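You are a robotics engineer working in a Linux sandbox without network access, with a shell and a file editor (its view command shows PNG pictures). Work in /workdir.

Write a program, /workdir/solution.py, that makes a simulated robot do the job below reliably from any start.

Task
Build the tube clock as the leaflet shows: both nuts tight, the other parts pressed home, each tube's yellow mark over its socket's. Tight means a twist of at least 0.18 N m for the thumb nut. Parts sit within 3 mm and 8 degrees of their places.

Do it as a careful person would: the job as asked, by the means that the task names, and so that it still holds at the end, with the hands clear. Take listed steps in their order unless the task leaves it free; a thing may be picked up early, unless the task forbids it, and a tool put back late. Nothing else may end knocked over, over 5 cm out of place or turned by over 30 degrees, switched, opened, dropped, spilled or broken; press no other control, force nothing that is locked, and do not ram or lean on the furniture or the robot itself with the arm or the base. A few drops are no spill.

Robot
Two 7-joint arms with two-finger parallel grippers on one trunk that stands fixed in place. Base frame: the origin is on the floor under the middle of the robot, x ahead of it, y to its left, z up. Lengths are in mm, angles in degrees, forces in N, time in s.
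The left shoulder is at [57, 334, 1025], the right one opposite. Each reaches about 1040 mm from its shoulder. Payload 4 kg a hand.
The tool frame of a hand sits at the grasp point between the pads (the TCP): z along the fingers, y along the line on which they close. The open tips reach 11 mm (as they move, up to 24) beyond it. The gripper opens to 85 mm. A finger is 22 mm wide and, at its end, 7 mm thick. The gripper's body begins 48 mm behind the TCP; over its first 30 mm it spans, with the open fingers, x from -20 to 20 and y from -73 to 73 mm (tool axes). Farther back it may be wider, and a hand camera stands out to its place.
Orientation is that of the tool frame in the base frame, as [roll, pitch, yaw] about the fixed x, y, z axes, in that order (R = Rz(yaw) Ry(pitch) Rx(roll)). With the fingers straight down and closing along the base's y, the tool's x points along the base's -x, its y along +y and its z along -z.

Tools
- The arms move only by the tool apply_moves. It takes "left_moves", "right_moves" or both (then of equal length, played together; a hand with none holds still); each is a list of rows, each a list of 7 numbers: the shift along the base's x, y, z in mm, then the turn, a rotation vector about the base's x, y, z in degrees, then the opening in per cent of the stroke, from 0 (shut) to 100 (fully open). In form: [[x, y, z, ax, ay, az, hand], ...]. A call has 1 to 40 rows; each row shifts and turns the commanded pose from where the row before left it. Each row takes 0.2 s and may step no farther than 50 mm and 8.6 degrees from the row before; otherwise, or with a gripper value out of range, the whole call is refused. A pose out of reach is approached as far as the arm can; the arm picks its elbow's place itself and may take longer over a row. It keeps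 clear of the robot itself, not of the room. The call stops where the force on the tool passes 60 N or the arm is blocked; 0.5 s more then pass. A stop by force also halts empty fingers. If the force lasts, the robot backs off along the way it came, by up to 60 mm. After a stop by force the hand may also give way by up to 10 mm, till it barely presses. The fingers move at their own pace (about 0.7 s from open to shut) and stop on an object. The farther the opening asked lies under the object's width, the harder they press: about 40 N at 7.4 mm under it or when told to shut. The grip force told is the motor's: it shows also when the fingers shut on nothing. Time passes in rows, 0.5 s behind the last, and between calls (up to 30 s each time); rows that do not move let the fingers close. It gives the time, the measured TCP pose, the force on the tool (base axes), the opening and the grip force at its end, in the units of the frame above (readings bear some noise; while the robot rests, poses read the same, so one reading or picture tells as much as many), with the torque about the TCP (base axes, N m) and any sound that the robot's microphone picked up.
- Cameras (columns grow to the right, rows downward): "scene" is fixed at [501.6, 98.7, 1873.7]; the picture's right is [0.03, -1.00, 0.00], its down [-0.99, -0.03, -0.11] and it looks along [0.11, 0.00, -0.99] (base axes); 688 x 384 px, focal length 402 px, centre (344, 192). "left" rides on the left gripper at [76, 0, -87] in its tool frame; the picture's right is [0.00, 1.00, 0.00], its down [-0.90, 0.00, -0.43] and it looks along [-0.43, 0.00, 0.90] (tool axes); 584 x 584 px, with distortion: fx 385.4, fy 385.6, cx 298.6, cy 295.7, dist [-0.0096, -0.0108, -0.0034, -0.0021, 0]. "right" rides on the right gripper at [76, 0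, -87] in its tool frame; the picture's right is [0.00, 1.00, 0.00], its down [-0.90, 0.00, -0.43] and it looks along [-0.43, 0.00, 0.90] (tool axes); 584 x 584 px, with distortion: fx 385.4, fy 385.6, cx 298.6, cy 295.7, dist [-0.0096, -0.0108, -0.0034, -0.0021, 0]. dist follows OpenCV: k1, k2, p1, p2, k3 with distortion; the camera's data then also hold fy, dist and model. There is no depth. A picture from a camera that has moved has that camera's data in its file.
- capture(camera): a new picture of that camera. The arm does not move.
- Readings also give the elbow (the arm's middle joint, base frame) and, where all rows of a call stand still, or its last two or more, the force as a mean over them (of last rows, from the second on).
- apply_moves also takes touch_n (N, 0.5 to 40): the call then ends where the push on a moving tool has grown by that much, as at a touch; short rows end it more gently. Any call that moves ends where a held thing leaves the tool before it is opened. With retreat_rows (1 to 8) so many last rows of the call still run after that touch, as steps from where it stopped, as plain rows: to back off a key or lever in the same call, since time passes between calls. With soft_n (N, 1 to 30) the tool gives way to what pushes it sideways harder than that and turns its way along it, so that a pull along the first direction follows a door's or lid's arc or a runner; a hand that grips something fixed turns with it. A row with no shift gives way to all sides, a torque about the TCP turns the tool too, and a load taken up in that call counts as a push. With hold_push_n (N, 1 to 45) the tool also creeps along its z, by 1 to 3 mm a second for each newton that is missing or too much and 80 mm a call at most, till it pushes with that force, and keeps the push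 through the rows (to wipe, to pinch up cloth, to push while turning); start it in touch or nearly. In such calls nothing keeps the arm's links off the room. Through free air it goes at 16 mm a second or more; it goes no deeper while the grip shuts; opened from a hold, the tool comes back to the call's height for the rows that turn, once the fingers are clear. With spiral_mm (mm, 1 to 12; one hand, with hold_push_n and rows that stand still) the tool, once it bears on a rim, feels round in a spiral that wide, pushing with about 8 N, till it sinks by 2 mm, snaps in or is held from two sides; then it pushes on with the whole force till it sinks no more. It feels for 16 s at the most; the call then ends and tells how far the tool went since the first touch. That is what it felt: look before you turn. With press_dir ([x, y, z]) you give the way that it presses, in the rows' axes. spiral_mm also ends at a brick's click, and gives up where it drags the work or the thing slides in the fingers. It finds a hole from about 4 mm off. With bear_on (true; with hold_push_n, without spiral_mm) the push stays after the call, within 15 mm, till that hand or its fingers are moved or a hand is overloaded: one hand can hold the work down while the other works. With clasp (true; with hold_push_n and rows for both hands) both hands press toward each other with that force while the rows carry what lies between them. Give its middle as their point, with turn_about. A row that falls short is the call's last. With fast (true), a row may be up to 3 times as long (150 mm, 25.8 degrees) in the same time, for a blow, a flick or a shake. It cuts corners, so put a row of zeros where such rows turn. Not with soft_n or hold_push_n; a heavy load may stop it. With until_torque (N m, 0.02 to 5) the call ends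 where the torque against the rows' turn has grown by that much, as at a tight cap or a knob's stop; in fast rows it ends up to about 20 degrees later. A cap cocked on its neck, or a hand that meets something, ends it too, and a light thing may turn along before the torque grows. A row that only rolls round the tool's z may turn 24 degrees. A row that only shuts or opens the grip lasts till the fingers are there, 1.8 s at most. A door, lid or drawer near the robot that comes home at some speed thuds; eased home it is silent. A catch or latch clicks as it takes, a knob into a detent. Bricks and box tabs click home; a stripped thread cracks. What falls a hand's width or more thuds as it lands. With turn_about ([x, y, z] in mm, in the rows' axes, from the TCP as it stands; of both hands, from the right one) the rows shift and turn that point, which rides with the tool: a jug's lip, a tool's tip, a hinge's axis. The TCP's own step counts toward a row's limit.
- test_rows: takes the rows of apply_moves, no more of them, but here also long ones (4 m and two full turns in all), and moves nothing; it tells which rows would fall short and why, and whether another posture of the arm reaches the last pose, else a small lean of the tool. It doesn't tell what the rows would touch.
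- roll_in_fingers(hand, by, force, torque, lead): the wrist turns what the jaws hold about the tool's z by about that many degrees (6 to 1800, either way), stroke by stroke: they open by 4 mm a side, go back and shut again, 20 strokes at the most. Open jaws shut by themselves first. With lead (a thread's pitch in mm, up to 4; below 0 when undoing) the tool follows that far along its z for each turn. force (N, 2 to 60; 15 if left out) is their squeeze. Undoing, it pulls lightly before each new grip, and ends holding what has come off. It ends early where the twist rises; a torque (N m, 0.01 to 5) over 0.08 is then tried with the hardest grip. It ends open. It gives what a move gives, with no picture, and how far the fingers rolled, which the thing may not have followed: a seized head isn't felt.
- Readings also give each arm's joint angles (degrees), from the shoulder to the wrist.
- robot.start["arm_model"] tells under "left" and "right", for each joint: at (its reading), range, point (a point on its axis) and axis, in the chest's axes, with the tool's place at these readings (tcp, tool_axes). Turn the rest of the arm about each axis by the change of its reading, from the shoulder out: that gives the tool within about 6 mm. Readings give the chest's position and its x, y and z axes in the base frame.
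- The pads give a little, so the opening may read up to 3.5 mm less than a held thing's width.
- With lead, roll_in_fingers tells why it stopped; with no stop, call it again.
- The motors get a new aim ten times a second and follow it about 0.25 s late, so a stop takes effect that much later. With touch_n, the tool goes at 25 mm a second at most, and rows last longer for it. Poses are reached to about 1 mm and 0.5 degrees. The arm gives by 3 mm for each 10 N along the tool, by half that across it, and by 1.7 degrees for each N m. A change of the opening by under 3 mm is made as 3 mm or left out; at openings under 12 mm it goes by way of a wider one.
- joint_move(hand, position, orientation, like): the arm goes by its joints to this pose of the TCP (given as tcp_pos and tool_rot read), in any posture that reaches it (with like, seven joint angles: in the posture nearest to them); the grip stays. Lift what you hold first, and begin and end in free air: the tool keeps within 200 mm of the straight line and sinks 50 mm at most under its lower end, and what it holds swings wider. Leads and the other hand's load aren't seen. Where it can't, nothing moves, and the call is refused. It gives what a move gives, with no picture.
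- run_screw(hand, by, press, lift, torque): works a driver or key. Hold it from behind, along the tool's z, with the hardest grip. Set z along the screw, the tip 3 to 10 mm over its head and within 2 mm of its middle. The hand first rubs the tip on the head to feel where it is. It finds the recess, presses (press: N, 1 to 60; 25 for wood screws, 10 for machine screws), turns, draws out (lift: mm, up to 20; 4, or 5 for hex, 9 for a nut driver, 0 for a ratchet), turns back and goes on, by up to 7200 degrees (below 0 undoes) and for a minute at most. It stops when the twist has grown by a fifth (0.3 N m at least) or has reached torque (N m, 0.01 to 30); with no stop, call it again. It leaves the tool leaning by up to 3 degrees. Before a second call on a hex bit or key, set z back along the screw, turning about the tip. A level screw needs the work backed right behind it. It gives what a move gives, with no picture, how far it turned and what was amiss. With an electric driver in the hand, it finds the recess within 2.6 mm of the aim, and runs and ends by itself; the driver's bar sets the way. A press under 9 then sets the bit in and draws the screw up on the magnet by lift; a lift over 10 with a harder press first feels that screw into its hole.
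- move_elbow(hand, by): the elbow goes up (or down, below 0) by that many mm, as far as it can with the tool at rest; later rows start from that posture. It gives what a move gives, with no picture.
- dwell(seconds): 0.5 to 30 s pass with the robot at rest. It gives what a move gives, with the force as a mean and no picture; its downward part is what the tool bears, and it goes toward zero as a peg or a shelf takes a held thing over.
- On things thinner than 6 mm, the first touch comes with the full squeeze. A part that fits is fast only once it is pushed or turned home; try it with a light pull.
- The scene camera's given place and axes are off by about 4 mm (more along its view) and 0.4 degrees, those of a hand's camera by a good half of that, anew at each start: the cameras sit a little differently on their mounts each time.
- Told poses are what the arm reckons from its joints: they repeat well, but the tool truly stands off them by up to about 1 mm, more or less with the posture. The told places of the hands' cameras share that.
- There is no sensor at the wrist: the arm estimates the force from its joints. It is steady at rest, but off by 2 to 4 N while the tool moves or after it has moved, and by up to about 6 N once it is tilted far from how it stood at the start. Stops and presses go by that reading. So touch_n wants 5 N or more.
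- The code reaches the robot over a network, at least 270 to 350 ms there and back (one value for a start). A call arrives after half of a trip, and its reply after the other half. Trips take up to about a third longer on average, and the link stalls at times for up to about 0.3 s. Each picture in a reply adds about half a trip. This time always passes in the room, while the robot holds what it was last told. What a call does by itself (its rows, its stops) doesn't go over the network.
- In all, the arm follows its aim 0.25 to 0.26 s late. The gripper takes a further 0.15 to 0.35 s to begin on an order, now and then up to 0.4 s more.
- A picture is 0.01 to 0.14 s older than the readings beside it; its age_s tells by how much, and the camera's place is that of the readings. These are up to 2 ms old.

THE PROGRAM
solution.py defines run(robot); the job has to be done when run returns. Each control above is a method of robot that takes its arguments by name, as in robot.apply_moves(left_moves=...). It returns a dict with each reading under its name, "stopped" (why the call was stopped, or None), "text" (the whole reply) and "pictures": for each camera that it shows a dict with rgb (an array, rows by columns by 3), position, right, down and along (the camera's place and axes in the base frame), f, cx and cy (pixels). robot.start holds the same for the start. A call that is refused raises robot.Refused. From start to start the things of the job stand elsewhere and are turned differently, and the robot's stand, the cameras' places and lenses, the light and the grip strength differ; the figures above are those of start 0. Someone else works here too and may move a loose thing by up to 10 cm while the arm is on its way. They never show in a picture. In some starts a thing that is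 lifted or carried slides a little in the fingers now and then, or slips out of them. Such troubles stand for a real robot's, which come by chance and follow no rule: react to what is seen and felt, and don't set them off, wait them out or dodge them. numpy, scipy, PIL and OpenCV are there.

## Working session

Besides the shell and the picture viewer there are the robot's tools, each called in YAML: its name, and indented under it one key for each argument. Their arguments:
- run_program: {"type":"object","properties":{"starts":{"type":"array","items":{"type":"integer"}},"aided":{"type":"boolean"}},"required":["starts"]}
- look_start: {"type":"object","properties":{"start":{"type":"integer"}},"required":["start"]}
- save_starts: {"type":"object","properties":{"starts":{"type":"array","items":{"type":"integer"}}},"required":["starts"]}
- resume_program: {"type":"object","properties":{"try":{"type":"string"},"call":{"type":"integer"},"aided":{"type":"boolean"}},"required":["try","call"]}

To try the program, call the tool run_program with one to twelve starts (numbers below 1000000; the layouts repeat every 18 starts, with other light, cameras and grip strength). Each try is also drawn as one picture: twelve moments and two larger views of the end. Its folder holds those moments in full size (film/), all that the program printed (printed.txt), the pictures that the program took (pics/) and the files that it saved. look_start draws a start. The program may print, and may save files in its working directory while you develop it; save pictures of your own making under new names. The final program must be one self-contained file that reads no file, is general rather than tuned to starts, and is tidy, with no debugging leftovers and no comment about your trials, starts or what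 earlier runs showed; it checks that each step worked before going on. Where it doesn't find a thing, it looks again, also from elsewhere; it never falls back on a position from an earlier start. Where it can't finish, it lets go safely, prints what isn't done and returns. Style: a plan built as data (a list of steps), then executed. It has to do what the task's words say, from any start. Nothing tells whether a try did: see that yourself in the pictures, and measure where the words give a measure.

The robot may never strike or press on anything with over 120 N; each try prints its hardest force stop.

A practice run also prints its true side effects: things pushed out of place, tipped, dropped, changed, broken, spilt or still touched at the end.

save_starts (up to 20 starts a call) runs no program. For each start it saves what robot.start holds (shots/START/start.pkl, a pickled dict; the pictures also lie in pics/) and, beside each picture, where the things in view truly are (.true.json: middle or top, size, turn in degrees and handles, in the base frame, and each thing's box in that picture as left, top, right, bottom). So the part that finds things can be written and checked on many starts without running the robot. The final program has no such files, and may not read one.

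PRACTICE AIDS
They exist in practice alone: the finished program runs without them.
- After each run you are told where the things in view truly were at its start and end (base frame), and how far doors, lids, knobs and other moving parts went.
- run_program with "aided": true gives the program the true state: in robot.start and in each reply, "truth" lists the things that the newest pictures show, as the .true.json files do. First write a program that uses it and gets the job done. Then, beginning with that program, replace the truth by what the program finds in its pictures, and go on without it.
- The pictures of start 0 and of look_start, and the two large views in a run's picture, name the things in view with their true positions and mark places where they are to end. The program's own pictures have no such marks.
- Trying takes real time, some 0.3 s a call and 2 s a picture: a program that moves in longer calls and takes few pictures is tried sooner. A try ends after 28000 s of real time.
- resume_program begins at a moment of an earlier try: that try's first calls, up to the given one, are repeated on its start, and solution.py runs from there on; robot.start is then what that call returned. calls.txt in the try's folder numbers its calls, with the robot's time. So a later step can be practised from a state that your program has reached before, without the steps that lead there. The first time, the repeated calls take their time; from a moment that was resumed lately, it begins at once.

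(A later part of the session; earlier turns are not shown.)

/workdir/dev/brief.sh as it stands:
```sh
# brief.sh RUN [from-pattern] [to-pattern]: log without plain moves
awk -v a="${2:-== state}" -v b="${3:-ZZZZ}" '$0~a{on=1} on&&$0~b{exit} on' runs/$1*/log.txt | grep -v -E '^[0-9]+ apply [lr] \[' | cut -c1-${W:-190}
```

```bash
cd /workdir; cat dev/src/g_find.py; cat dev/exp.py
```

```text
# ---------------------------------------------------------------- finding things

CELL = 2.0
COUNTS = {"base": 1, "plate": 1, "rack": 2, "lamp": 2, "tube": 6, "driver": 1, "power": 1, "timer": 1, "knob": 2, "nut": 2}
KEY_COLOURS = {"base": ["white"], "plate": ["brass"], "rack": ["black"], "lamp": ["orange"], "tube": ["black"],
               "driver": ["green"], "power": ["red", "yellow"], "timer": ["navy"], "nut": ["silver"],
               "knob": ["black", "yellow"]}
SPIN_STEPS = {"driver": 180, "power": 180, "timer": 90, "tube": 15, "base": 180}


def attitudes(kind):
    """The ways in which a thing of this kind can lie, as poses."""
    upright, flipped, on_side = np.eye(4), turn("x", 180), turn("x", 90)
    if kind in MODULES:
        ways = [(upright, 20), (flipped, 20), (turn("x", 100), 20), (turn("x", -100), 20), (turn("y", 90), 30), (turn("y", -90), 30)]
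        ways += [(turn(axis, lean), 30) for axis in "xy" for lean in (-32, 32)]
    elif kind == "tube":
        ways = [(on_side @ turn("z", roll), 12) for roll in (90, 180, 270)] + [(turn("x", lean), 12) for lean in (76, 104)]
    elif kind in ("nut", "knob"):
        ways = [(upright, 360), (flipped, 360), (turn("x", 28), 45), (turn("x", 56), 30), (on_side, 30)]
    elif kind == "lamp":
        ways = [(upright, 360), (on_side, 15)]
    else:
        ways = [(upright, 6)]
    return np.array([turn("z", yaw) @ way for way, step in ways for yaw in range(0, 360, step)])


class Bench:
    """The work top: the mat, and a map of the heights of all that stands on it."""

    def __init__(self, views):
        self.grid = np.stack(np.meshgrid(*(np.arange(*span, CELL) for span in BENCH), indexing="ij"), -1)
        blue = ndimage.binary_opening(self.evidence(views, "mat", MAT_Z) > 0.2, iterations=4)
        patches = ndimage.label(blue)[0]
        blue &= np.bincount(patches.ravel())[patches] > 500
        if not blue.any():
            raise Trouble("the mat isn't in view")
        corners = cv2.boxPoints(cv2.minAreaRect(self.grid[blue].astype(np.float32)))
        self.mat = Solid([(*corner, z) for corner in corners for z in (MAT_Z - MAT_THICKNESS, MAT_Z)], "mat")
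        self.on_table, self.misled = self.grid[..., 0] > corners[:, 0].min() - 12, []
        self.ground = self.with_things(np.full(blue.shape, MAT_Z - MAT_THICKNESS), [(Shape([self.mat]), np.eye(4))])

    def lookups(self, views, material, z):
        """For each view and cell, how much the colour seen at height z speaks for the material (nan if unseen)."""
        points = np.dstack([self.grid, np.broadcast_to(z, self.grid.shape[:2])])
        for view in views:
            u, v = np.moveaxis(np.clip(view.pixel(points) + 0.5, 0, np.array(view.size) - 1).astype(int), -1, 0)
            yield np.where(view.bins[v, u] >= 0, EVIDENCE[NAMES.index(material)][view.bins[v, u]], np.nan)

    def evidence(self, views, material, z):
        seen = np.array(list(self.lookups(views, material, z)))
        return np.nansum(seen, 0) / np.maximum(np.isfinite(seen).sum(0), 1)

    def cells(self, points):
        index = np.rint((points[..., :2] - BENCH[:, 0]) / CELL).astype(int)
        return tuple(np.moveaxis(np.clip(index, 0, np.array(self.grid.shape[:2]) - 1), -1, 0))

    def with_things(self, heights, things):
        """The map of heights with these shapes standing in it."""
        heights = heights.copy()
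        for shape, T in things:
            for solid in shape.solids:
                (i0, i1), (j0, j1) = self.cells(np.array([put(T, solid.points).min(0), put(T, solid.points).max(0)]))
                patch = heights[i0:i1 + 1, j0:j1 + 1]
                above = np.c_[self.grid[i0:i1 + 1, j0:j1 + 1].reshape(-1, 2), np.full(patch.size, 2000.0)]
                np.maximum(patch, 2000 - solid.entry(put(inv(T), above), -T[None, 2, :3]).reshape(patch.shape), out=patch)
        return heights

    def footprint(self, things, margin):
        taken = self.with_things(np.zeros(self.ground.shape), things) > 0
        return ndimage.distance_transform_edt(~taken, CELL) <= margin if taken.any() else taken

    def occupied(self, views):
        """The cells that show something other than the mat or the table."""
        return (self.evidence(views, "ground", self.ground + 9) < 0) & self.on_table

    def clutter(self, views, things):
        """The likely heights of the things that aren't known: what is left when all lines of sight to the ground are cut away."""
        heights = np.where(sum(np.isfinite(seen) for seen in self.lookups(views, "ground", self.ground)), 0, 110.0)
        views = [copy.copy(view) for view in views]
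        for view in views:
            known = np.any([view.covered(shape, T) for shape, T in things], 0)
            view.bins = np.where(cv2.dilate(known.astype(np.uint8), np.ones((7, 7))) > 0, -1, view.colours)
            view.bins[~view.free] = -1
        solid = self.on_table.copy()
        for rise in range(4, 110, 6):
            seen = np.array(list(self.lookups(views, "ground", self.ground + rise)))
            against = ndimage.uniform_filter(np.nan_to_num(seen, nan=-0.3), (1, 3, 3)).max(0)
            solid &= ndimage.binary_opening((against < 0.2) & np.isfinite(seen).any(0), iterations=2)
            heights[solid] = rise + 3
        posts, count = ndimage.label(heights > 40)
        for post in (posts == n + 1 for n in range(count)):
            slim = 22 - CELL * np.sqrt(post.sum() / np.pi)
            if slim > 0:
                heights = np.maximum(heights, heights[post].max() * (ndimage.distance_transform_edt(~post, CELL) < slim))
        return self.ground + heights * self.on_table

    def around(self, point, radius):
        return (np.linalg.norm(self.grid - point[:2], axis=2) < radius) & self.on_table

    def lying(self, shape, turns, places, rest):
        """For each of the turns and places, the pose in which the shape rests there."""
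        poses = np.tile(turns[:, None], (1, len(places), 1, 1))
        for R, trial in zip(turns, poses):
            trial[:, :2, 3] = places - put(R, shape.centre)[:2]
            under = put(R, shape.hull)
            trial[:, 2, 3] = (rest[self.cells(trial[:, None, :3, 3] + under)] - under[:, 2]).max(1)
        return poses

    def traced(self, kind, views, place, rest):
        """Poses near the place that are found by edges alone, as a mirroring thing needs it."""
        shape, trials = SHAPES[kind], []
        leans = [turn("z", yaw) @ turn("x", lean) for lean in (25, 42, 58, 90) for yaw in range(0, 360, 24)]
        places = place + lattice(*[np.arange(-7, 7.1, 1.0)] * 2)
        for poses in self.lying(shape, np.array([np.eye(4), turn("x", 180), *leans]), places, rest):
            T = poses[len(poses) // 2]
            shifts = poses[:, :3, 3] - T[:3, 3]
            strength = sum((edge_sweep(shape, T, view, shifts) for view in showing(views, shape, T)[-3:]), 0 * shifts[:, 0])
            trials.append((strength.max() * (1.15 if T[2, 2] > 0.99 else 1), poses[strength.argmax()]))
        prior = firmness([2, 2, 2, 6, 6, 6])
        return [fit_edges(shape, T, showing(views, shape, T), prior, (4, 3, 2, 2), 1.0)[0]
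                for strength, T in sorted(trials, key=lambda trial: -trial[0])[:6] if strength]

    def candidates(self, kind, views, where, rest, count):
        """The likeliest poses of things of this kind that lie in the cells 'where' on the heights 'rest'."""
        shape, turns = SHAPES[kind], attitudes(kind)
        keyed = np.max([self.evidence(views, material, rest + 9) for material in KEY_COLOURS[kind]], 0) > 0.2
        where = where & (ndimage.distance_transform_edt(~keyed, CELL) < 0.7 * shape.radius - 5)
        step = 2 if shape.radius < 50 else 4
        places = self.grid[::step, ::step][where[::step, ::step]]
        if not len(places):
            return []
        poses = self.lying(shape, turns, places, rest)
        scores, found = np.array([LOOKS[kind].scores(trial, views, 1.5) for trial in poses]), []
        while len(found) < count and scores.max() > 0.1:
            place = places[scores.max(0).argmax()]
            near = np.linalg.norm(places - place, axis=1) < min(0.8 * shape.radius, 25)
            here, fits = np.where(near, scores, -1), []
            while len(fits) < 3 and here.max() > max(0.1, scores.max() - 0.15):
                a, k = np.unravel_index(here.argmax(), here.shape)
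                fits.append(settle(kind, poses[a, k], views, 3, 15 if shape.radius < 25 else 8))
                here[turns[:, :3, 2] @ turns[a, :3, 2] > 0.9] = -1
            fits += self.traced(kind, views, place, rest) if kind == "nut" else []
            found.append(max(((T, merit(kind, T, views) - self.oddness(kind, T, rest)) for T in fits), key=lambda fit: fit[1]))
            scores[:, near] = -1
        return sorted(found, key=lambda fit: -fit[1])

    def oddness(self, kind, T, rest):
        """What speaks against a pose: that it floats or is sunk, isn't upright, or has misled before."""
        under = put(T, SHAPES[kind].hull)
        floating = abs((under[:, 2] - rest[self.cells(under)]).min())
        misled = sum(other == kind and np.linalg.norm(place - middle(kind, T)) < 12 for other, place in self.misled)
        return np.clip(0.03 * (floating - 2), 0, 0.15) + 0.05 * (kind != "tube" and T[2, 2] < 0.97) + 0.2 * misled

    def search(self, kind, views, where, rest, count):
        """Leads to so many things of this kind and to some runners-up, each a pose and how sure it is."""
        found = []
        for T, sureness in self.candidates(kind, views, where, rest, 2 * count + 8):
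            if all(np.linalg.norm(middle(kind, T) - middle(kind, P)) > 0.55 * SHAPES[kind].radius for P, _ in found):
                if len(found) < count and sureness > 0.6:
                    explain(views, SHAPES[kind], T)
                found.append((T, sureness))
        return found


def middle(kind, T):
    return put(T, SHAPES[kind].centre)


def showing(views, shape, T):
    return [view for view in views if view.shows(view.pixel(put(T, shape.hull))).mean() > 0.25]


def best_spin(kind, T, views, rim=1.0):
    """Of the poses that differ from T by a turn about the part's own z, the one that the colours bear out best."""
    spins = np.array([T @ turn("z", spin) for spin in range(0, 360, SPIN_STEPS.get(kind, 360))])
    return spins[(LOOKS[kind].scores(spins, views, rim) + 0.01 * (np.arange(len(spins)) == 0)).argmax()]


def settle(kind, T, views, mm, degrees):
    """The pose of a lying thing that is known to within about so many mm and degrees."""
    big, views = SHAPES[kind].radius > 50, showing(views, SHAPES[kind], T)
    if not views:
        return T
    spread = np.array([mm, mm, mm, 0.2, 0.2, degrees / 3] if big else [mm, mm, mm, degrees, degrees, degrees])
    T, _ = LOOKS[kind].climb(T, views, spread)
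    T, _ = LOOKS[kind].climb(best_spin(kind, T, views), views, spread / 2, rounds=4)
    return fit_edges(SHAPES[kind], T, views, firmness(spread / 2), (4, 3, 2, 2), 1.5 if big else 1.0)[0]


def merit(kind, T, views, rim=2.5, screens=()):
    """How well the pictures' colours and edges bear out a thing at this pose; rim weighs the ground around it."""
    views = showing(views, SHAPES[kind], T)
    if not views:
        return -1.0
    _, miss, weight = map(np.concatenate, zip(*(edge_terms(SHAPES[kind], T, view, 2, 1.5, screens) for view in views)))
    colours, edges = LOOKS[kind].scores(T[None], views, rim)[0], ((np.abs(miss) < 1) * weight).sum() / (len(miss) + 10)
    return 0.5 * colours + edges if kind == "nut" else colours + 0.5 * edges


def explain(views, shape, T):
    """Marks the pixels that a known thing accounts for, so that they speak for nothing else."""
    for colour in {solid.colour for solid in shape.solids} - {"clear"}:
        piece = Shape([solid for solid in shape.solids if solid.colour == colour])
        for view in (view for view in views if view.shows(view.pixel(put(T, piece.corners))).any()):
            mask = cv2.dilate(view.covered(piece, T).astype(np.uint8), np.ones((3, 3))) > 0
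            mask[mask] = (EVIDENCE[NAMES.index(colour)][view.bins[mask]] > 0) & (view.bins[mask] >= 0)
            view.bins[mask] = EXPLAINED


def mark_areas(T, view, spins):
    """For each turn of a tube about its axis, the area (square mm) in the picture that speaks for its yellow mark."""
    face, areas = lattice(np.arange(-2.8, 2.9, 0.4), (-10.55, -10.2), np.arange(10.7, 16.4, 0.4)), []
    eye = put(inv(T), view.eye)
    for spin in spins:
        points = put(turn("z", spin), face)
        sight = unit((eye - points)[:, :2])
        ahead, beside = (points[:, :2] * sight).sum(1), points[:, 0] * sight[:, 1] - points[:, 1] * sight[:, 0]
        uv = np.rint(view.pixel(put(T, points[(ahead > 0) | (np.abs(beside) > 10.1)]))).astype(int)
        uv = uv[view.shows(uv)]
        areas.append(EVIDENCE[NAMES.index("yellow")][view.colours.take(np.unique(uv @ (1, view.size[0])))].sum())
    return np.array(areas) * (np.linalg.norm(eye) / view.K[0, 0]) ** 2


def spun(T, views):
    """A tube's pose, turned about its axis to where the pictures show its mark; and the area that they show of it."""
    spins, areas = np.arange(-180, 180, 1.5), 0
    ring = put(T, [put(turn("z", spin), MARK.centre) for spin in spins])
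    for view in views:
        seen = mark_areas(T, view, spins)
        screened = ndimage.maximum_filter1d(hidden(ring, view.eye, view.screens), 21, mode="wrap")
        areas += np.maximum(seen, 0) + 0.4 * np.minimum(seen + 8, 0) * ~screened
    areas = ndimage.uniform_filter1d(areas, 3, mode="wrap")
    k = (areas - np.abs(spins) / 30).argmax()
    return T @ turn("z", spins[k]), areas[k]


def slid(kind, shape, T, tool, views):
    """The likeliest poses of a part that may have slid or swung between the pads."""
    slides = lattice(np.arange(-10, 10.1), [0], np.arange(-10, 14.1))
    shifts, trials = slides @ tool[:3, :3].T, []
    for swing in range(-36, 37, 3):
        poses = np.tile(tool @ turn("y", swing) @ inv(tool) @ T, (len(shifts), 1, 1))
        scores = np.mean([edge_sweep(shape, poses[0], view, shifts, 2.0) for view in views], 0) / 8
        poses[:, :3, 3] += shifts
        scores += LOOKS[kind].scores(poses, views, 0.3) - np.linalg.norm(slides, axis=1) / 400 - abs(swing) / 1200
        trials.append((scores.max(), poses[scores.argmax()]))
    return [pose for _, pose in sorted(trials, key=lambda trial: -trial[0])[:3]]


def held_pose(kind, T, tool, views):
    """The pose of a part that is thought to lie at T between the pads of the tool, and how well it is borne out."""
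    shape, paired = BARE_TUBE if kind == "tube" else SHAPES[kind], len(views) > 1
    sight = axes_zy(middle(kind, T) - views[0].eye, tool[:3, 1])
    prior = firmness([2, 0.4, 2, 0.5, 3, 0.5], tool) if paired else firmness([2, 0.3, 0.15, 0.3, 0.3, 0.3], sight)

    def fitted(T):
        T, _ = fit_edges(shape, T, views, prior, (6, 4, 3, 2, 2), 0.7)
        if kind == "tube":
            T, area = spun(T, views)
            if area > 8:
                loose = np.linalg.inv(prior) + 9 * np.outer(*[np.r_[0, 0, 0, T[:3, 2]]] * 2)
                T, _ = fit_edges(SHAPES[kind], T, views, np.linalg.inv(loose), (2, 2, 2), 0.7)
        return T, merit(kind, T, views, 0.3)
    kept = fitted(T)
    other = max(map(fitted, slid(kind, shape, T, tool, views)), key=lambda fit: fit[1])
    return other if other[1] > kept[1] + (0.03 if paired else 0.2) else kept
exec(open('/workdir/dev/lib.py').read())
import traceback,builtins,shutil
LOG=open('log.txt','a')
def log(*a): builtins.print(*a,file=LOG,flush=True)
class Abort(Exception): pass
CAP=dict(t=None,n=0,secs=1400,troubles=3)
def print(*a):
    log('  #',*a)
    if ': ' in str(a[0]):
        CAP['n']+=1
        if CAP['n']>CAP['troubles']: CAP['n']=0; raise Abort('troubles')
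def down(yaw=0,tilt=0): return downward(yaw,tilt)
class Spy:
    """logs every call"""
    def __init__(s,robot,n=0): s.robot=robot; s.start=robot.start; s.Refused=robot.Refused; s.n=n; s.truth=robot.start.get('truth'); s.last=robot.start; s.mute=False
    def __getattr__(s,name):
        def f(**k):
            if CAP['t'] and time.time()-CAP['t']>CAP['secs']: CAP['t']=None; raise Abort('time')
            s.n+=1
            try: r=getattr(s.robot,name)(**k)
            except s.Refused as e: log(s.n,name,'REFUSED',e); s.n-=1; raise
            if name=='capture':
                s.truth=r.get('truth'); h=k['camera']; s.shot=s.n
                pickle.dump({'pic':r['pictures'][h],'hand':h,'truth':s.truth,'w':s.last.get(h+'_width')},open('c%03d.pkl'%s.n,'wb')); return r
            if name=='test_rows': log(s.n,'test',r['text'][:300]); return r
            s.last=r; h=k.get('hand') or ('left' if 'left_moves' in k else 'right')
            o={a:b for a,b in k.items() if not a.endswith('_moves') and a not in('hand','like','orientation','position')}
            log(s.n,name[:5],h[0],*(['%s=%s'%(a,np.round(b,2).tolist()) for a,b in o.items()]),r[h+'_tcp_pos'],'F',r[h+'_contact_force'],*(['M',r[h+'_torque']] if o else []),'w',r[h+'_width'],round(r[h+'_gripper_force']),'J',np.round(r[h+'_joint angles']).astype(int).tolist()[2:],'t',round(r['t']))
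            for l in r['text'].split('\n'):
                if l and not l.startswith(('left_','right_','t:','chest','right joints','left joints')): log('    >',l.replace("; the commanded pose now lies on the row's line, as far along as the tool got",'').replace('the force on the tool changed by as much as was asked','TOUCH')[:260])
            return r
        return f
def save(name,v,items,**k):
    try: cv2.imwrite(name+'.png',overlay(v,items,**k))
    except Exception as e: log('nosave',e)
def wrap(cls,name):
    def deco(g):
        f=getattr(cls,name); setattr(cls,name,lambda self,*a,**k: g(f,self,*a,**k))
    return deco
SPY=[None]
def note(*a):
    with open('notes.pk','ab') as f: pickle.dump((SPY[0].shot,*a),f)
def truth_of(kind,T):
    c=middle(kind,T); ts=[t for t in SPY[0].truth or [] if kind in t['name']]
    if not ts: return ''
    t=min(ts,key=lambda t:np.linalg.norm(t['centre']-c)); return 'err %s tilt %s/%.0f'%((c-t['centre']).round(1),t['tilt'],angle(T[:3,2],UP))+(' yaw %s/%.0f'%(t.get('yaw'),heading(T)) if kind in('tube',*MODULES) else '')
@wrap(Arm,'look')
def _(f,arm):
    v=f(arm); v.n=SPY[0].shot; return v
@wrap(Job,'see_grasp')
def _(f,job,arm,*views):
    g=arm.grasp; t=time.time(); r=f(job,arm,*views); T=views[0].tool@arm.grasp; note('grasp',arm.part.kind,g,arm.grasp,[(v.n,v.T) for v in views])
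    log('  grasp',[v.n for v in views],gap(g,arm.grasp).round(1),np.round(r,2),truth_of(arm.part.kind,T),'%.0fs'%(time.time()-t))
    for v in views: save('o%03dg'%v.n,v,[(arm.part.shape,T)],size=380,pad=30)
    return r
@wrap(Job,'views_of_seat')
def _(f,job,arm,step,T,watched):
    vs=f(job,arm,step,T,watched); note('seat',step.name,T,job.world.base.pose,[(v.n,v.T) for v in vs])
    if watched: log('  watch',*([vs[1].n,gap(vs[1].tool@arm.partner.mount,vs[1].T).round(1)] if len(vs)>1 else ['LOST']))
    return vs
@wrap(Job,'post_watch')
def _(f,job,arm,step,T,tools):
    r=f(job,arm,step,T,tools); e=(arm.partner.pose@MOUNT)[:3,3]-T[:3,3]; log('  post',r,'az %.0f dip %.0f far %.0f'%(np.degrees(np.arctan2(-e[1],-e[0])),90-angle(e,UP),np.linalg.norm(e))); return r
@wrap(Job,'see_base')
def _(f,job,arm,view,*a,**k):
    g=job.world.base.pose; r=f(job,arm,view,*a,**k); B=job.world.base.pose
    log('  base',SPY[0].shot,gap(g,B)[[0,1,2,5]].round(1),np.round(r,2),B[:3,3].round(1),[t['centre'][:2] for t in SPY[0].truth or [] if 'base' in t['name']]); note('base',B); save('o%03db'%SPY[0].shot,view,[(SHAPES['base'],B)],box=(0,0,584,584),s=1.2); return r
@wrap(World,'locate')
def _(f,w,thing,views,radius):
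    g=thing.pose; t=time.time(); T,s=f(w,thing,views,radius); note('locate',thing.kind,g,T,s,radius,len(views))
    log('  locate',SPY[0].shot,thing.kind,radius,gap(g,T).round(1),round(s,2),truth_of(thing.kind,T),'%.0fs'%(time.time()-t)); save('o%03dl'%SPY[0].shot,views[-1],[(thing.shape,T)],size=380,pad=30); return T,s
@wrap(Route,'pick')
def _(f,r,*a,**k):
    t=time.time(); p=f(r,*a,**k); log('  pick',round(p.cost,1),*([p.arm.name,'tilt %.0f'%tilt(p.tool),'w',r.holds.widths[p.hold],'gape',p.gape,'flaw %.1f'%r.holds.flaws[p.hold]] if p.arm else []),'%.0fs'%(time.time()-t)); return p
@wrap(Route,'next_move')
def _(f,r,*a,**k):
    m=f(r,*a,**k); log('  move',m[0]); return m
def dump(job,tag):
    w=job.world
    if not w.base: return
    st=dict(arms=[{k:(v if k!='part' else v and (v.kind,v.pose)) for k,v in a.__dict__.items() if k not in('robot','partner')} for a in job.arms],
            world={k:v for k,v in w.__dict__.items() if k not in('bench','loose','seated','base','bumps')},bumps=[([s.points for s in sh.solids],T) for sh,T in w.bumps],base=w.base.pose,bench=w.bench.__dict__|{'mat':w.bench.mat.points},
            loose=[(t.kind,t.pose,t.sureness) for t in w.loose],seated={s.name:v for s,v in w.seated.items()},fast=[s.name for s in job.fast],n=SPY[0].n,t=SPY[0].last['t'],start=SPY[0].start)
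    pickle.dump(st,open('s%03d.pk'%SPY[0].n,'wb')); log('== state',SPY[0].n,tag,'real %.0f'%(time.time()-T0))
    d='/workdir/states'; os.makedirs(d,exist_ok=True); shutil.copy('s%03d.pk'%SPY[0].n,d+'/%s.pk'%key(SPY[0].last))
@wrap(Job,'survey')
def _(f,job):
    f(job); dump(job,'survey'); log('  stock',*['%s%s%.2f'%(t.kind[:2],middle(t.kind,t.pose)[:2].astype(int),t.sureness) for t in job.world.loose])
def key(r): return '%.1f_%.0f_%.0f'%(r['t'],r['left_tcp_pos'][0]*10,r['right_tcp_pos'][0]*10)
def begin(robot):
    if robot.start['t']==0:
        SPY[0]=Spy(robot); pickle.dump(robot.start,open('start.pkl','wb')); return Job(SPY[0])
    me=np.array(key(robot.start).split('_'),float); f=min(glob.glob('/workdir/states/*.pk'),key=lambda f:(np.abs(np.array(os.path.basename(f)[:-3].split('_'),float)-me)@(1,.3,.3),-os.path.getmtime(f))); log('resume',f,me)
    st=pickle.load(open(f,'rb')); SPY[0]=Spy(robot,st['n']); return restore(st,SPY[0])
T0=time.time()
def drive(robot,plan=None):
    job=begin(robot); bad=[]
    for step in plan or PLAN:
        if step in job.fast: continue
        dump(job,step.name); CAP.update(t=time.time(),n=0)
        try: job.carry_out(step)
        except Exception as e:
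            log(traceback.format_exc()); bad.append(step.name+' '+repr(e)[:70]); CAP['t']=None
            try: job.finish()
            except Exception as e: log(traceback.format_exc()); bad.append('FINISH '+repr(e)[:70]); break
            if len(bad)>2 or not job.world.base or step.kind=='plate': break
    CAP['t']=None
    try: job.finish()
    except Exception as e: log(traceback.format_exc()); bad.append('FINISH '+repr(e)[:70])
    log('== end',bad,'real %.0f'%(time.time()-T0)); builtins.print(bad or 'ALL','real %.0f'%(time.time()-T0))
```

```bash
cd /workdir; cat dev/lib.py; cat dev/show.py; for s in 6 22; do ls runs/026_start$s | head -40 | tr '\n' ' '; tail -5 runs/026_start$s/log.txt | cut -c1-200; cat runs/026_start$s/printed.txt | tail; done; free -m
```

```text
import glob,pickle,sys,os,json,time
for _f in sorted(glob.glob('/workdir/dev/src/*.py')): exec(compile(open(_f).read(),_f,'exec'))
np.set_printoptions(suppress=True,precision=2,linewidth=170)
SHAPES['base']=BASE; LOOKS['base']=Looks(BASE)
def loadviews(R):
    cams=pickle.load(open(R+'/cams.pk','rb')); V={}
    for n,T in cams.items():
        v=View(pickle.load(open(f'{R}/{n}.pkl','rb'))['pic'],T)
        v.free[340:,:180]=0; v.free[340:,410:]=0; v.free[530:]=0
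        V[n]=v
    return V
def ortho(v,T,xr,yr,z,s=5,grid=10):
    X,Y=np.meshgrid(np.arange(xr[0],xr[1],1/s),np.arange(yr[1],yr[0],-1/s))
    im=cv2.remap(v.rgb,v.pixel(put(T,np.dstack([X,Y,X*0+z]))).astype(np.float32),None,cv2.INTER_CUBIC)[:,:,::-1].copy()
    im=(255*(im/255.)**0.7).astype(np.uint8)
    for x in range(int(np.ceil(xr[0]/grid))*grid,xr[1],grid):
        for y in range(int(np.ceil(yr[0]/grid))*grid,yr[1],grid):
            cv2.drawMarker(im,(int((x-xr[0])*s),int((yr[1]-y)*s)),(255,0,255),0,5)
        cv2.putText(im,str(x),(int((x-xr[0])*s)-8,12),0,0.4,(0,255,255))
    for y in range(int(np.ceil(yr[0]/grid))*grid,yr[1],grid): cv2.putText(im,str(y),(0,int((yr[1]-y)*s)+4),0,0.4,(0,255,255))
    return im
def overlay(v,items,s=3,pad=12,box=None,gamma=0.7,sp=0.8,size=None):
    P=[]
    for sh,T in items:
        p,_=sh.outline(put(inv(T),v.eye),sp); P.append(v.pixel(put(T,p)))
    P=np.vstack(P)
    if box is None:
        lo=np.clip(P.min(0)-pad,0,560).astype(int); hi=np.clip(P.max(0)+pad,24,584).astype(int)
        if size: 
            c=(lo+hi)//2; h=max(hi-lo)//2; lo=c-h; hi=c+h; s=size/(2*h)
    else: lo,hi=np.array(box[:2]),np.array(box[2:])
    M=np.array([[s,0,-lo[0]*s],[0,s,-lo[1]*s]],float)
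    im=cv2.warpAffine(v.rgb,M,tuple(np.rint((hi-lo)*s).astype(int)),flags=cv2.INTER_CUBIC)[:,:,::-1]
    im=(255*(im/255.)**gamma).astype(np.uint8)
    for q in (P-lo)*s: 
        x,y=int(round(q[0])),int(round(q[1]))
        if 0<=x<im.shape[1] and 0<=y<im.shape[0]: im[y,x]=(255,0,255)
    return im[::-1,::-1].copy()
def tile(ims,cols,name='/workdir/pics/a.png'):
    H=max(i.shape[0] for i in ims);W=max(i.shape[1] for i in ims);n=(len(ims)+cols-1)//cols
    M=np.zeros((n*H,min(cols,len(ims))*W,3),np.uint8)
    for k,i in enumerate(ims): M[k//cols*H:k//cols*H+i.shape[0],k%cols*W:k%cols*W+i.shape[1]]=i
    cv2.imwrite(name,M)
from scipy.spatial import cKDTree
def anchor(sh,pts):
    """each outline point as a mix of two corners"""
    a,b=sh.edges[:,0],sh.edges[:,1]; d=b-a; L=(d*d).sum(1)
    t=np.clip(np.einsum('nek,ek->ne',pts[:,None]-a,d)/L,0,1)
    e=np.linalg.norm(a+t[...,None]*d-pts[:,None],axis=2).argmin(1)
    # corner indices within the owning solid
    own=np.concatenate([[k]*len(s.edges) for k,s in enumerate(sh.solids)]).astype(int); off=np.r_[0,np.cumsum([len(s.points) for s in sh.solids])]
    ia=np.array([off[own[k]]+np.linalg.norm(sh.solids[own[k]].points-a[k],axis=1).argmin() for k in e],int)
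    ib=np.array([off[own[k]]+np.linalg.norm(sh.solids[own[k]].points-b[k],axis=1).argmin() for k in e],int)
    return ia,ib,t[np.arange(len(pts)),e][:,None]
def paramfit(build,par,free,obs,poses,pose_sig,view_sig=(.3,.3,.3,.05,.05,.05),reaches=(6,4,3,2,2,2),sp=1.5,verbose=True):
    """obs: list of (view, pose index). poses: list of 4x4. pose_sig: 6 sigmas (step prior)"""
    par=dict(par); poses=list(poses); nf=len(free); dv=np.zeros((len(obs),6)); T0=[v.T.copy() for v,_ in obs]; P0=list(poses)
    for reach in reaches:
        sh=build(par); D=[(build({**par,k:par[k]+0.01}).corners-sh.corners)/0.01 for k in free]
        N=nf+6*len(poses)+6*len(obs); H=np.zeros((N,N)); g=np.zeros(N); rs=[]
        for n,(v,pi) in enumerate(obs):
            T=poses[pi]; p,al=sh.outline(put(inv(T),v.eye),sp)
            W,uv,nr,w=edge_matches(v,put(T,p),al@T[:3,:3].T,reach)
            if len(W)<5: continue
            ia,ib,t=anchor(sh,put(inv(T),W)); u0=v.pixel(W)
            G=np.stack([((v.pixel(W+0.01*e)-u0)*nr).sum(1)/0.01 for e in np.eye(3)],1)
            r=((uv-u0)*nr).sum(1); w=w/(1+(r/(0.25*reach))**2)**2/0.5**2/4; rs.append(r[w>0.1])
            J=np.zeros((len(W),N))
            for k,d in enumerate(D): J[:,k]=(G*((d[ia]*(1-t)+d[ib]*t)@T[:3,:3].T)).sum(1)
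            o=nf+6*pi; J[:,o:o+3]=G; J[:,o+3:o+6]=np.radians(np.cross(W-T[:3,3],G))
            o=nf+6*len(poses)+6*n; J[:,o:o+3]=-G; J[:,o+3:o+6]=-np.radians(np.cross(W-v.eye,G))
            H+=J.T@(J*w[:,None]); g+=J.T@(w*r)
        sig=np.r_[np.full(nf,2.),np.tile(pose_sig,len(poses)),np.tile(view_sig,len(obs))]
        x0=np.r_[np.zeros(nf),np.concatenate([gap(a,b) for a,b in zip(P0,poses)]),dv.ravel()]
        C=np.linalg.inv(H+np.diag(sig**-2.)); x=C@(g-x0/sig**2)
        for k,name in enumerate(free): par[name]+=x[k]
        poses=[nudged(T,x[nf+6*i:nf+6*i+6]) for i,T in enumerate(poses)]
        dv+=x[nf+6*len(poses):].reshape(-1,6)
        for (v,_),T,d in zip(obs,T0,dv): v.T=nudged(T,d)
    if verbose:
        print('med',np.median(np.abs(np.concatenate(rs))).round(3),' '.join('%s=%.2f(%.2f)'%(k,par[k],np.sqrt(C[i,i])) for i,k in enumerate(free)))
        for a,b in zip(P0,poses): print('  pose moved',gap(a,b))
    return par,poses
def loadrun(R):
    V={}
    for pre in 'LR':
        fs=sorted(glob.glob(f'{R}/{pre}[0-9]*.pkl')); pics=[pickle.load(open(f,'rb'))['pic'] for f in fs]
        if not fs: continue
        X,met=find_mount(pics,85.1); print(pre,gap(MOUNT,X),round(met,2))
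        for f,p in zip(fs,pics):
            v=View(p); v.T=v.told@inv(MOUNT)@X; v.free[340:,:190]=0; v.free[340:,410:]=0; v.free[530:]=0; V[f[-7:-4]]=v
    return V
class Stub:
    def __init__(s,start): s.start=start
def survey_run(n):
    R=glob.glob(f'/workdir/runs/0[01][019]_start{n}')[0]
    rb=Stub(pickle.load(open(R+'/start.pkl','rb'))); arms={h:Arm(rb,h) for h in ('left','right')}
    P=[pickle.load(open(f,'rb')) for f in sorted(glob.glob(R+'/c*.pkl'))]
    S,C=[],[]
    for h,a in arms.items():
        ps=[p for p in P if p['hand']==h]; k=8 if h=='left' else 6
        f=f'{R}/mount_{h}.npy'
        if not os.path.exists(f): np.save(f,find_mount([p['pic'] for p in ps[:k]],85.1))
        a.mount=np.load(f); recast(a,[p['pic'] for p in ps[:k]])
        for i,p in enumerate(ps): (S if i<k else C).append((a,p))
    return arms,S,C,pickle.load(open(R+'/truth.pk','rb'))
def crop(v,c,half=22,size=220,gamma=.7,items=()):
    uv=v.pixel(np.array(c,float)); h=half*v.K[0,0]/np.linalg.norm(np.array(c)-v.eye); s=size/(2*h); lo=uv-h
    im=cv2.warpAffine(v.rgb,np.array([[s,0,-lo[0]*s],[0,s,-lo[1]*s]]),(size,size),flags=cv2.INTER_CUBIC)[:,:,::-1]
    im=(255*(im/255.)**gamma).astype(np.uint8)
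    for sh,T in items:
        p,_=sh.outline(put(inv(T),v.eye),1.0)
        for q in np.rint((v.pixel(put(T,p))-lo)*s).astype(int):
            if 0<=q[0]<size and 0<=q[1]<size: im[q[1],q[0]]=(255,0,255)
    return im
def load_world(n):
    d,base,cl,loose=pickle.load(open(f'/tmp/world{n}.pk','rb')); w=World(); w.bench=Bench.__new__(Bench); w.bench.misled=[]; w.bench.__dict__.update(d); w.bench.mat=Solid(d['mat'],'mat')
    w.base,w.clutter,w.loose=Thing('base',base),cl,[Thing(*t) for t in loose]; return w
def run_views(R,ns=None,state=None):
    """views of a run, with the mounts of its state file"""
    R=glob.glob('/workdir/runs/'+R+('' if R[-1]=='/' else '*'))[0]; st=pickle.load(open(state or sorted(glob.glob(R+'/s[0-9]*.pk'))[0],'rb')); arms={}
    for d in st['arms']:
        a=Arm.__new__(Arm); a.__dict__.update(d); arms[a.name]=a
        if 'cast' not in d: recast(a,[p['pic'] for p in (pickle.load(open(f,'rb')) for f in sorted(glob.glob(R+'/c[0-9]*.pkl'))[:14]) if p['hand']==a.name])
    V={}
    for n in ns or [int(f[-7:-4]) for f in sorted(glob.glob(R+'/c[0-9]*.pkl'))]:
        p=pickle.load(open(R+'/c%03d.pkl'%n,'rb')); a=arms[p['hand']]; a.width=p['w']; V[n]=a.view(p['pic']); V[n].truth=p['truth']; V[n].hand=p['hand']; V[n].width=p['w']
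    return V
def notes(R):
    out=[]; R=glob.glob('/workdir/runs/'+R)[0]
    with open(R+'/notes.pk','rb') as f:
        while True:
            try: out.append(pickle.load(f))
            except EOFError: return out
def label(im,t): cv2.putText(im,str(t),(3,13),0,0.45,(0,255,255)); return im
def recast(a,pics):
    a.cast=np.ones(3); a.width=85.1
    a.cast=np.median([colour_gain(a.view(p).bench,np.ones(3),((0.7,0.17,0.2),(0.5,0.1,0.12),(0.35,0.08,0.1))) for p in pics],0)
def restore(st,robot=None):
    job=Job.__new__(Job); job.arms=[]; w=job.world=World(); w.__dict__.update(st['world'])
    for d in st['arms']:
        a=Arm(Stub(st['start']),d['name']); a.__dict__.update({k:v for k,v in d.items() if k not in('limits','berth')}); a.robot=robot; a.part=a.part and Thing(*a.part); job.arms.append(a)
    job.arms[0].partner,job.arms[1].partner=job.arms[::-1]
    w.bench=Bench.__new__(Bench); w.bench.misled=[]; w.bench.__dict__.update(st['bench']); w.bench.mat=Solid(st['bench']['mat'],'mat')
    w.bumps=[(Shape([Solid(p,'black') for p in ps]),T) for ps,T in st.get('bumps',[])]
    w.loose=[Thing(*t) for t in st['loose']]; w.seated={s:st['seated'][s.name] for s in PLAN if s.name in st['seated']}; w.base=Thing('base',st.get('base',w.base)); w.rebuild()
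    job.fast={s for s in PLAN if s.name in st.get('fast',st['seated'])}
    return job
def job_of(R,n): return restore(pickle.load(open(glob.glob('/workdir/runs/'+R)[0]+'/s%03d.pk'%n,'rb')))
import sys,glob,cv2,numpy as np,pickle,os
# show.py RUN cols size names...   (names: 031l, 040g, c045 ...)
R=(glob.glob('/workdir/runs/'+sys.argv[1]) or glob.glob('/workdir/runs/'+sys.argv[1]+'*'))[0]; cols=int(sys.argv[2]); S=int(sys.argv[3]); ims=[]
for n in sys.argv[4:]:
    for f in sorted(glob.glob(f'{R}/{n}.pkl' if n[0]=='c' else f'{R}/o{n}.png')):
        im=pickle.load(open(f,'rb'))['pic']['rgb'][:,:,::-1] if n[0]=='c' else cv2.imread(f)[::-1,::-1]
        im=cv2.resize(im,(S,S),interpolation=cv2.INTER_AREA if im.shape[0]>S else cv2.INTER_CUBIC); cv2.putText(im,os.path.basename(f)[:-4],(3,14),0,0.5,(0,255,255)); ims.append(im)
M=np.zeros((-(-len(ims)//cols)*S,min(cols,len(ims))*S,3),np.uint8)
for k,i in enumerate(ims): M[k//cols*S:k//cols*S+S,k%cols*S:k%cols*S+S]=i
cv2.imwrite('/workdir/pics/a.png',M)
c005.pkl c007.pkl c009.pkl c011.pkl c013.pkl c015.pkl c018.pkl c020.pkl c022.pkl c024.pkl c026.pkl c028.pkl c030.pkl c032.pkl calls.txt film film.png log.txt pics printed.txt solution.py start.pkl 23 apply l [520.5, 70.7, 961.1] F [-0.3, 2.7, 0.3] w 85.1 0 J [-54, 85, 41, 68, -62] t 51
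25 apply l [710.1, 69.8, 961.4] F [1.1, 3.0, 0.4] w 85.1 0 J [-48, 38, 45, 85, -38] t 53
27 apply l [710.4, 229.7, 961.9] F [-0.9, 1.8, -0.4] w 85.1 0 J [-51, 54, 44, 78, -31] t 56
29 apply l [710.2, 390.2, 961.9] F [-0.5, 2.1, -0.8] w 85.1 0 J [-53, 56, 42, 77, -16] t 59
31 apply l [710.6, 549.7, 961.6] F [-0.4, 2.0, -0.5] w 85.1 0 J [-54, 44, 43, 82, 2] t 62
c004.pkl c006.pkl c008.pkl c010.pkl c012.pkl c014.pkl c017.pkl c019.pkl c021.pkl c023.pkl c025.pkl c027.pkl c029.pkl c031.pkl calls.txt film film.png log.txt pics printed.txt solution.py start.pkl 22 apply l [520.4, 69.9, 961.0] F [-1.2, -0.7, -0.2] w 85.2 0 J [-24, 86, 21, 60, -48] t 41
24 apply l [710.7, 69.3, 961.9] F [-0.3, -0.7, 1.0] w 85.2 0 J [-20, 38, 21, 80, -30] t 44
26 apply l [710.2, 229.2, 962.3] F [-1.1, -1.3, 0.9] w 85.2 0 J [-23, 56, 20, 71, -20] t 46
28 apply l [710.3, 389.1, 961.2] F [-1.1, -1.7, -0.2] w 85.2 0 J [-25, 57, 19, 70, -5] t 48
30 apply l [710.4, 549.4, 961.7] F [-0.7, -0.1, 0.6] w 85.2 0 J [-25, 45, 17, 76, 12] t 51
               total        used        free      shared  buff/cache   available
Mem:            3984         373        3019          13         834        3611
Swap:              0           0           0
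```

```bash
cd /workdir; bash dev/brief.sh 026_start14 '== state [0-9]+ cover' '== end' | head -70
```

```text
== state 120 cover plate real 1277
  pick 0.1 right tilt 8 w 48 gape 16.0 flaw 0.0 0s
  locate 122 plate 8 [-0.5 -0.8 -2.7 -0.4  0.1 -0.1] 1.17 err [ 0.3 -0.5 -0.1] tilt 0/0 0s
  pick 0.1 right tilt 7 w 48 gape 16.0 flaw 0.0 0s
  locate 124 plate 8 [-0.1 -0.1  0.2 -0.2 -0.  -0. ] -1.0 err [ 0.1 -0.6  0.1] tilt 0/0 0s
  # cover plate: the plate isn't where it was
  locate 131 plate 135 [ 0.   0.7  0.4  0.4 -0.1  0.1] 1.1 err [0.2 0.  0.6] tilt 0/0 1s
  pick 0.1 right tilt 7 w 48 gape 16.0 flaw 0.0 0s
  locate 133 plate 8 [ 0.2 -0.6 -0.6 -0.2  0.  -0. ] 1.19 err [ 0.4 -0.6 -0. ] tilt 0/0 0s
  pick 0.1 right tilt 7 w 48 gape 16.0 flaw 0.0 0s
  locate 135 plate 8 [-0.1 -0.1  0.2 -0.2 -0.  -0. ] -1.0 err [ 0.3 -0.6  0.1] tilt 0/0 1s
  # cover plate: the plate isn't where it was
  locate 143 plate 135 [ -0.2 -37.7   0.2   0.3  -0.1   0. ] 0.89 err [  0.1 -38.3   0.3] tilt 0/0 1s
  pick 0.1 right tilt 7 w 48 gape 16.0 flaw 0.0 0s
  locate 145 plate 8 [ 0.1  1.1 -0.4 -0.3  0.1 -0. ] 0.89 err [  0.3 -37.1  -0. ] tilt 0/0 0s
  pick 0.1 right tilt 7 w 48 gape 16.0 flaw 0.0 0s
  locate 147 plate 8 [-0.  -0.7  0.3 -0.2  0.  -0. ] -1.0 err [  0.2 -37.8   0.3] tilt 0/1 0s
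  # cover plate: the plate isn't where it was
  locate 154 plate 135 [ 0.1 20.9  0.1  0.4 -0.1  0.1] 0.86 err [  0.3 -16.9   0.4] tilt 0/0 1s
  pick 0.1 right tilt 7 w 48 gape 16.0 flaw 0.0 0s
  locate 156 plate 8 [-0.  -0.8 -0.4 -0.3  0.1 -0. ] 0.98 err [  0.3 -17.7   0.1] tilt 0/1 1s
  pick 0.1 right tilt 7 w 48 gape 16.0 flaw 0.0 0s
  locate 158 plate 8 [-0.1  0.3  0.3 -0.1  0.1 -0. ] -1.0 err [  0.2 -17.4   0.3] tilt 0/1 0s
  # cover plate: the plate isn't where it was
Traceback (most recent call last):
  File "/workdir/dev/src/j_job.py", line 496, in carry_out
    return self.install(step)
           ~~~~~~~~~~~~^^^^^^
  File "/workdir/dev/src/j_job.py", line 457, in install
    arm, spin = self.bring(step)
                ~~~~~~~~~~^^^^^^
  File "/workdir/dev/src/j_job.py", line 437, in bring
    arm = next((arm for arm in self.arms if arm.part), None) or self.fetch(route)
                                                                ~~~~~~~~~~^^^^^^^
  File "/workdir/dev/src/j_job.py", line 182, in fetch
    raise Trouble(f"the {route.kind} isn't where it was")
<run_path>.Trouble: the plate isn't where it was

During handling of the above exception, another exception occurred:

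Traceback (most recent call last):
  File "<string>", line 101, in drive
  File "/workdir/dev/src/j_job.py", line 498, in carry_out
    print(f"{step.name}: {trouble}")
    ~~~~~^^^^^^^^^^^^^^^^^^^^^^^^^^^
  File "<string>", line 11, in print
<run_path>.Abort: troubles
```

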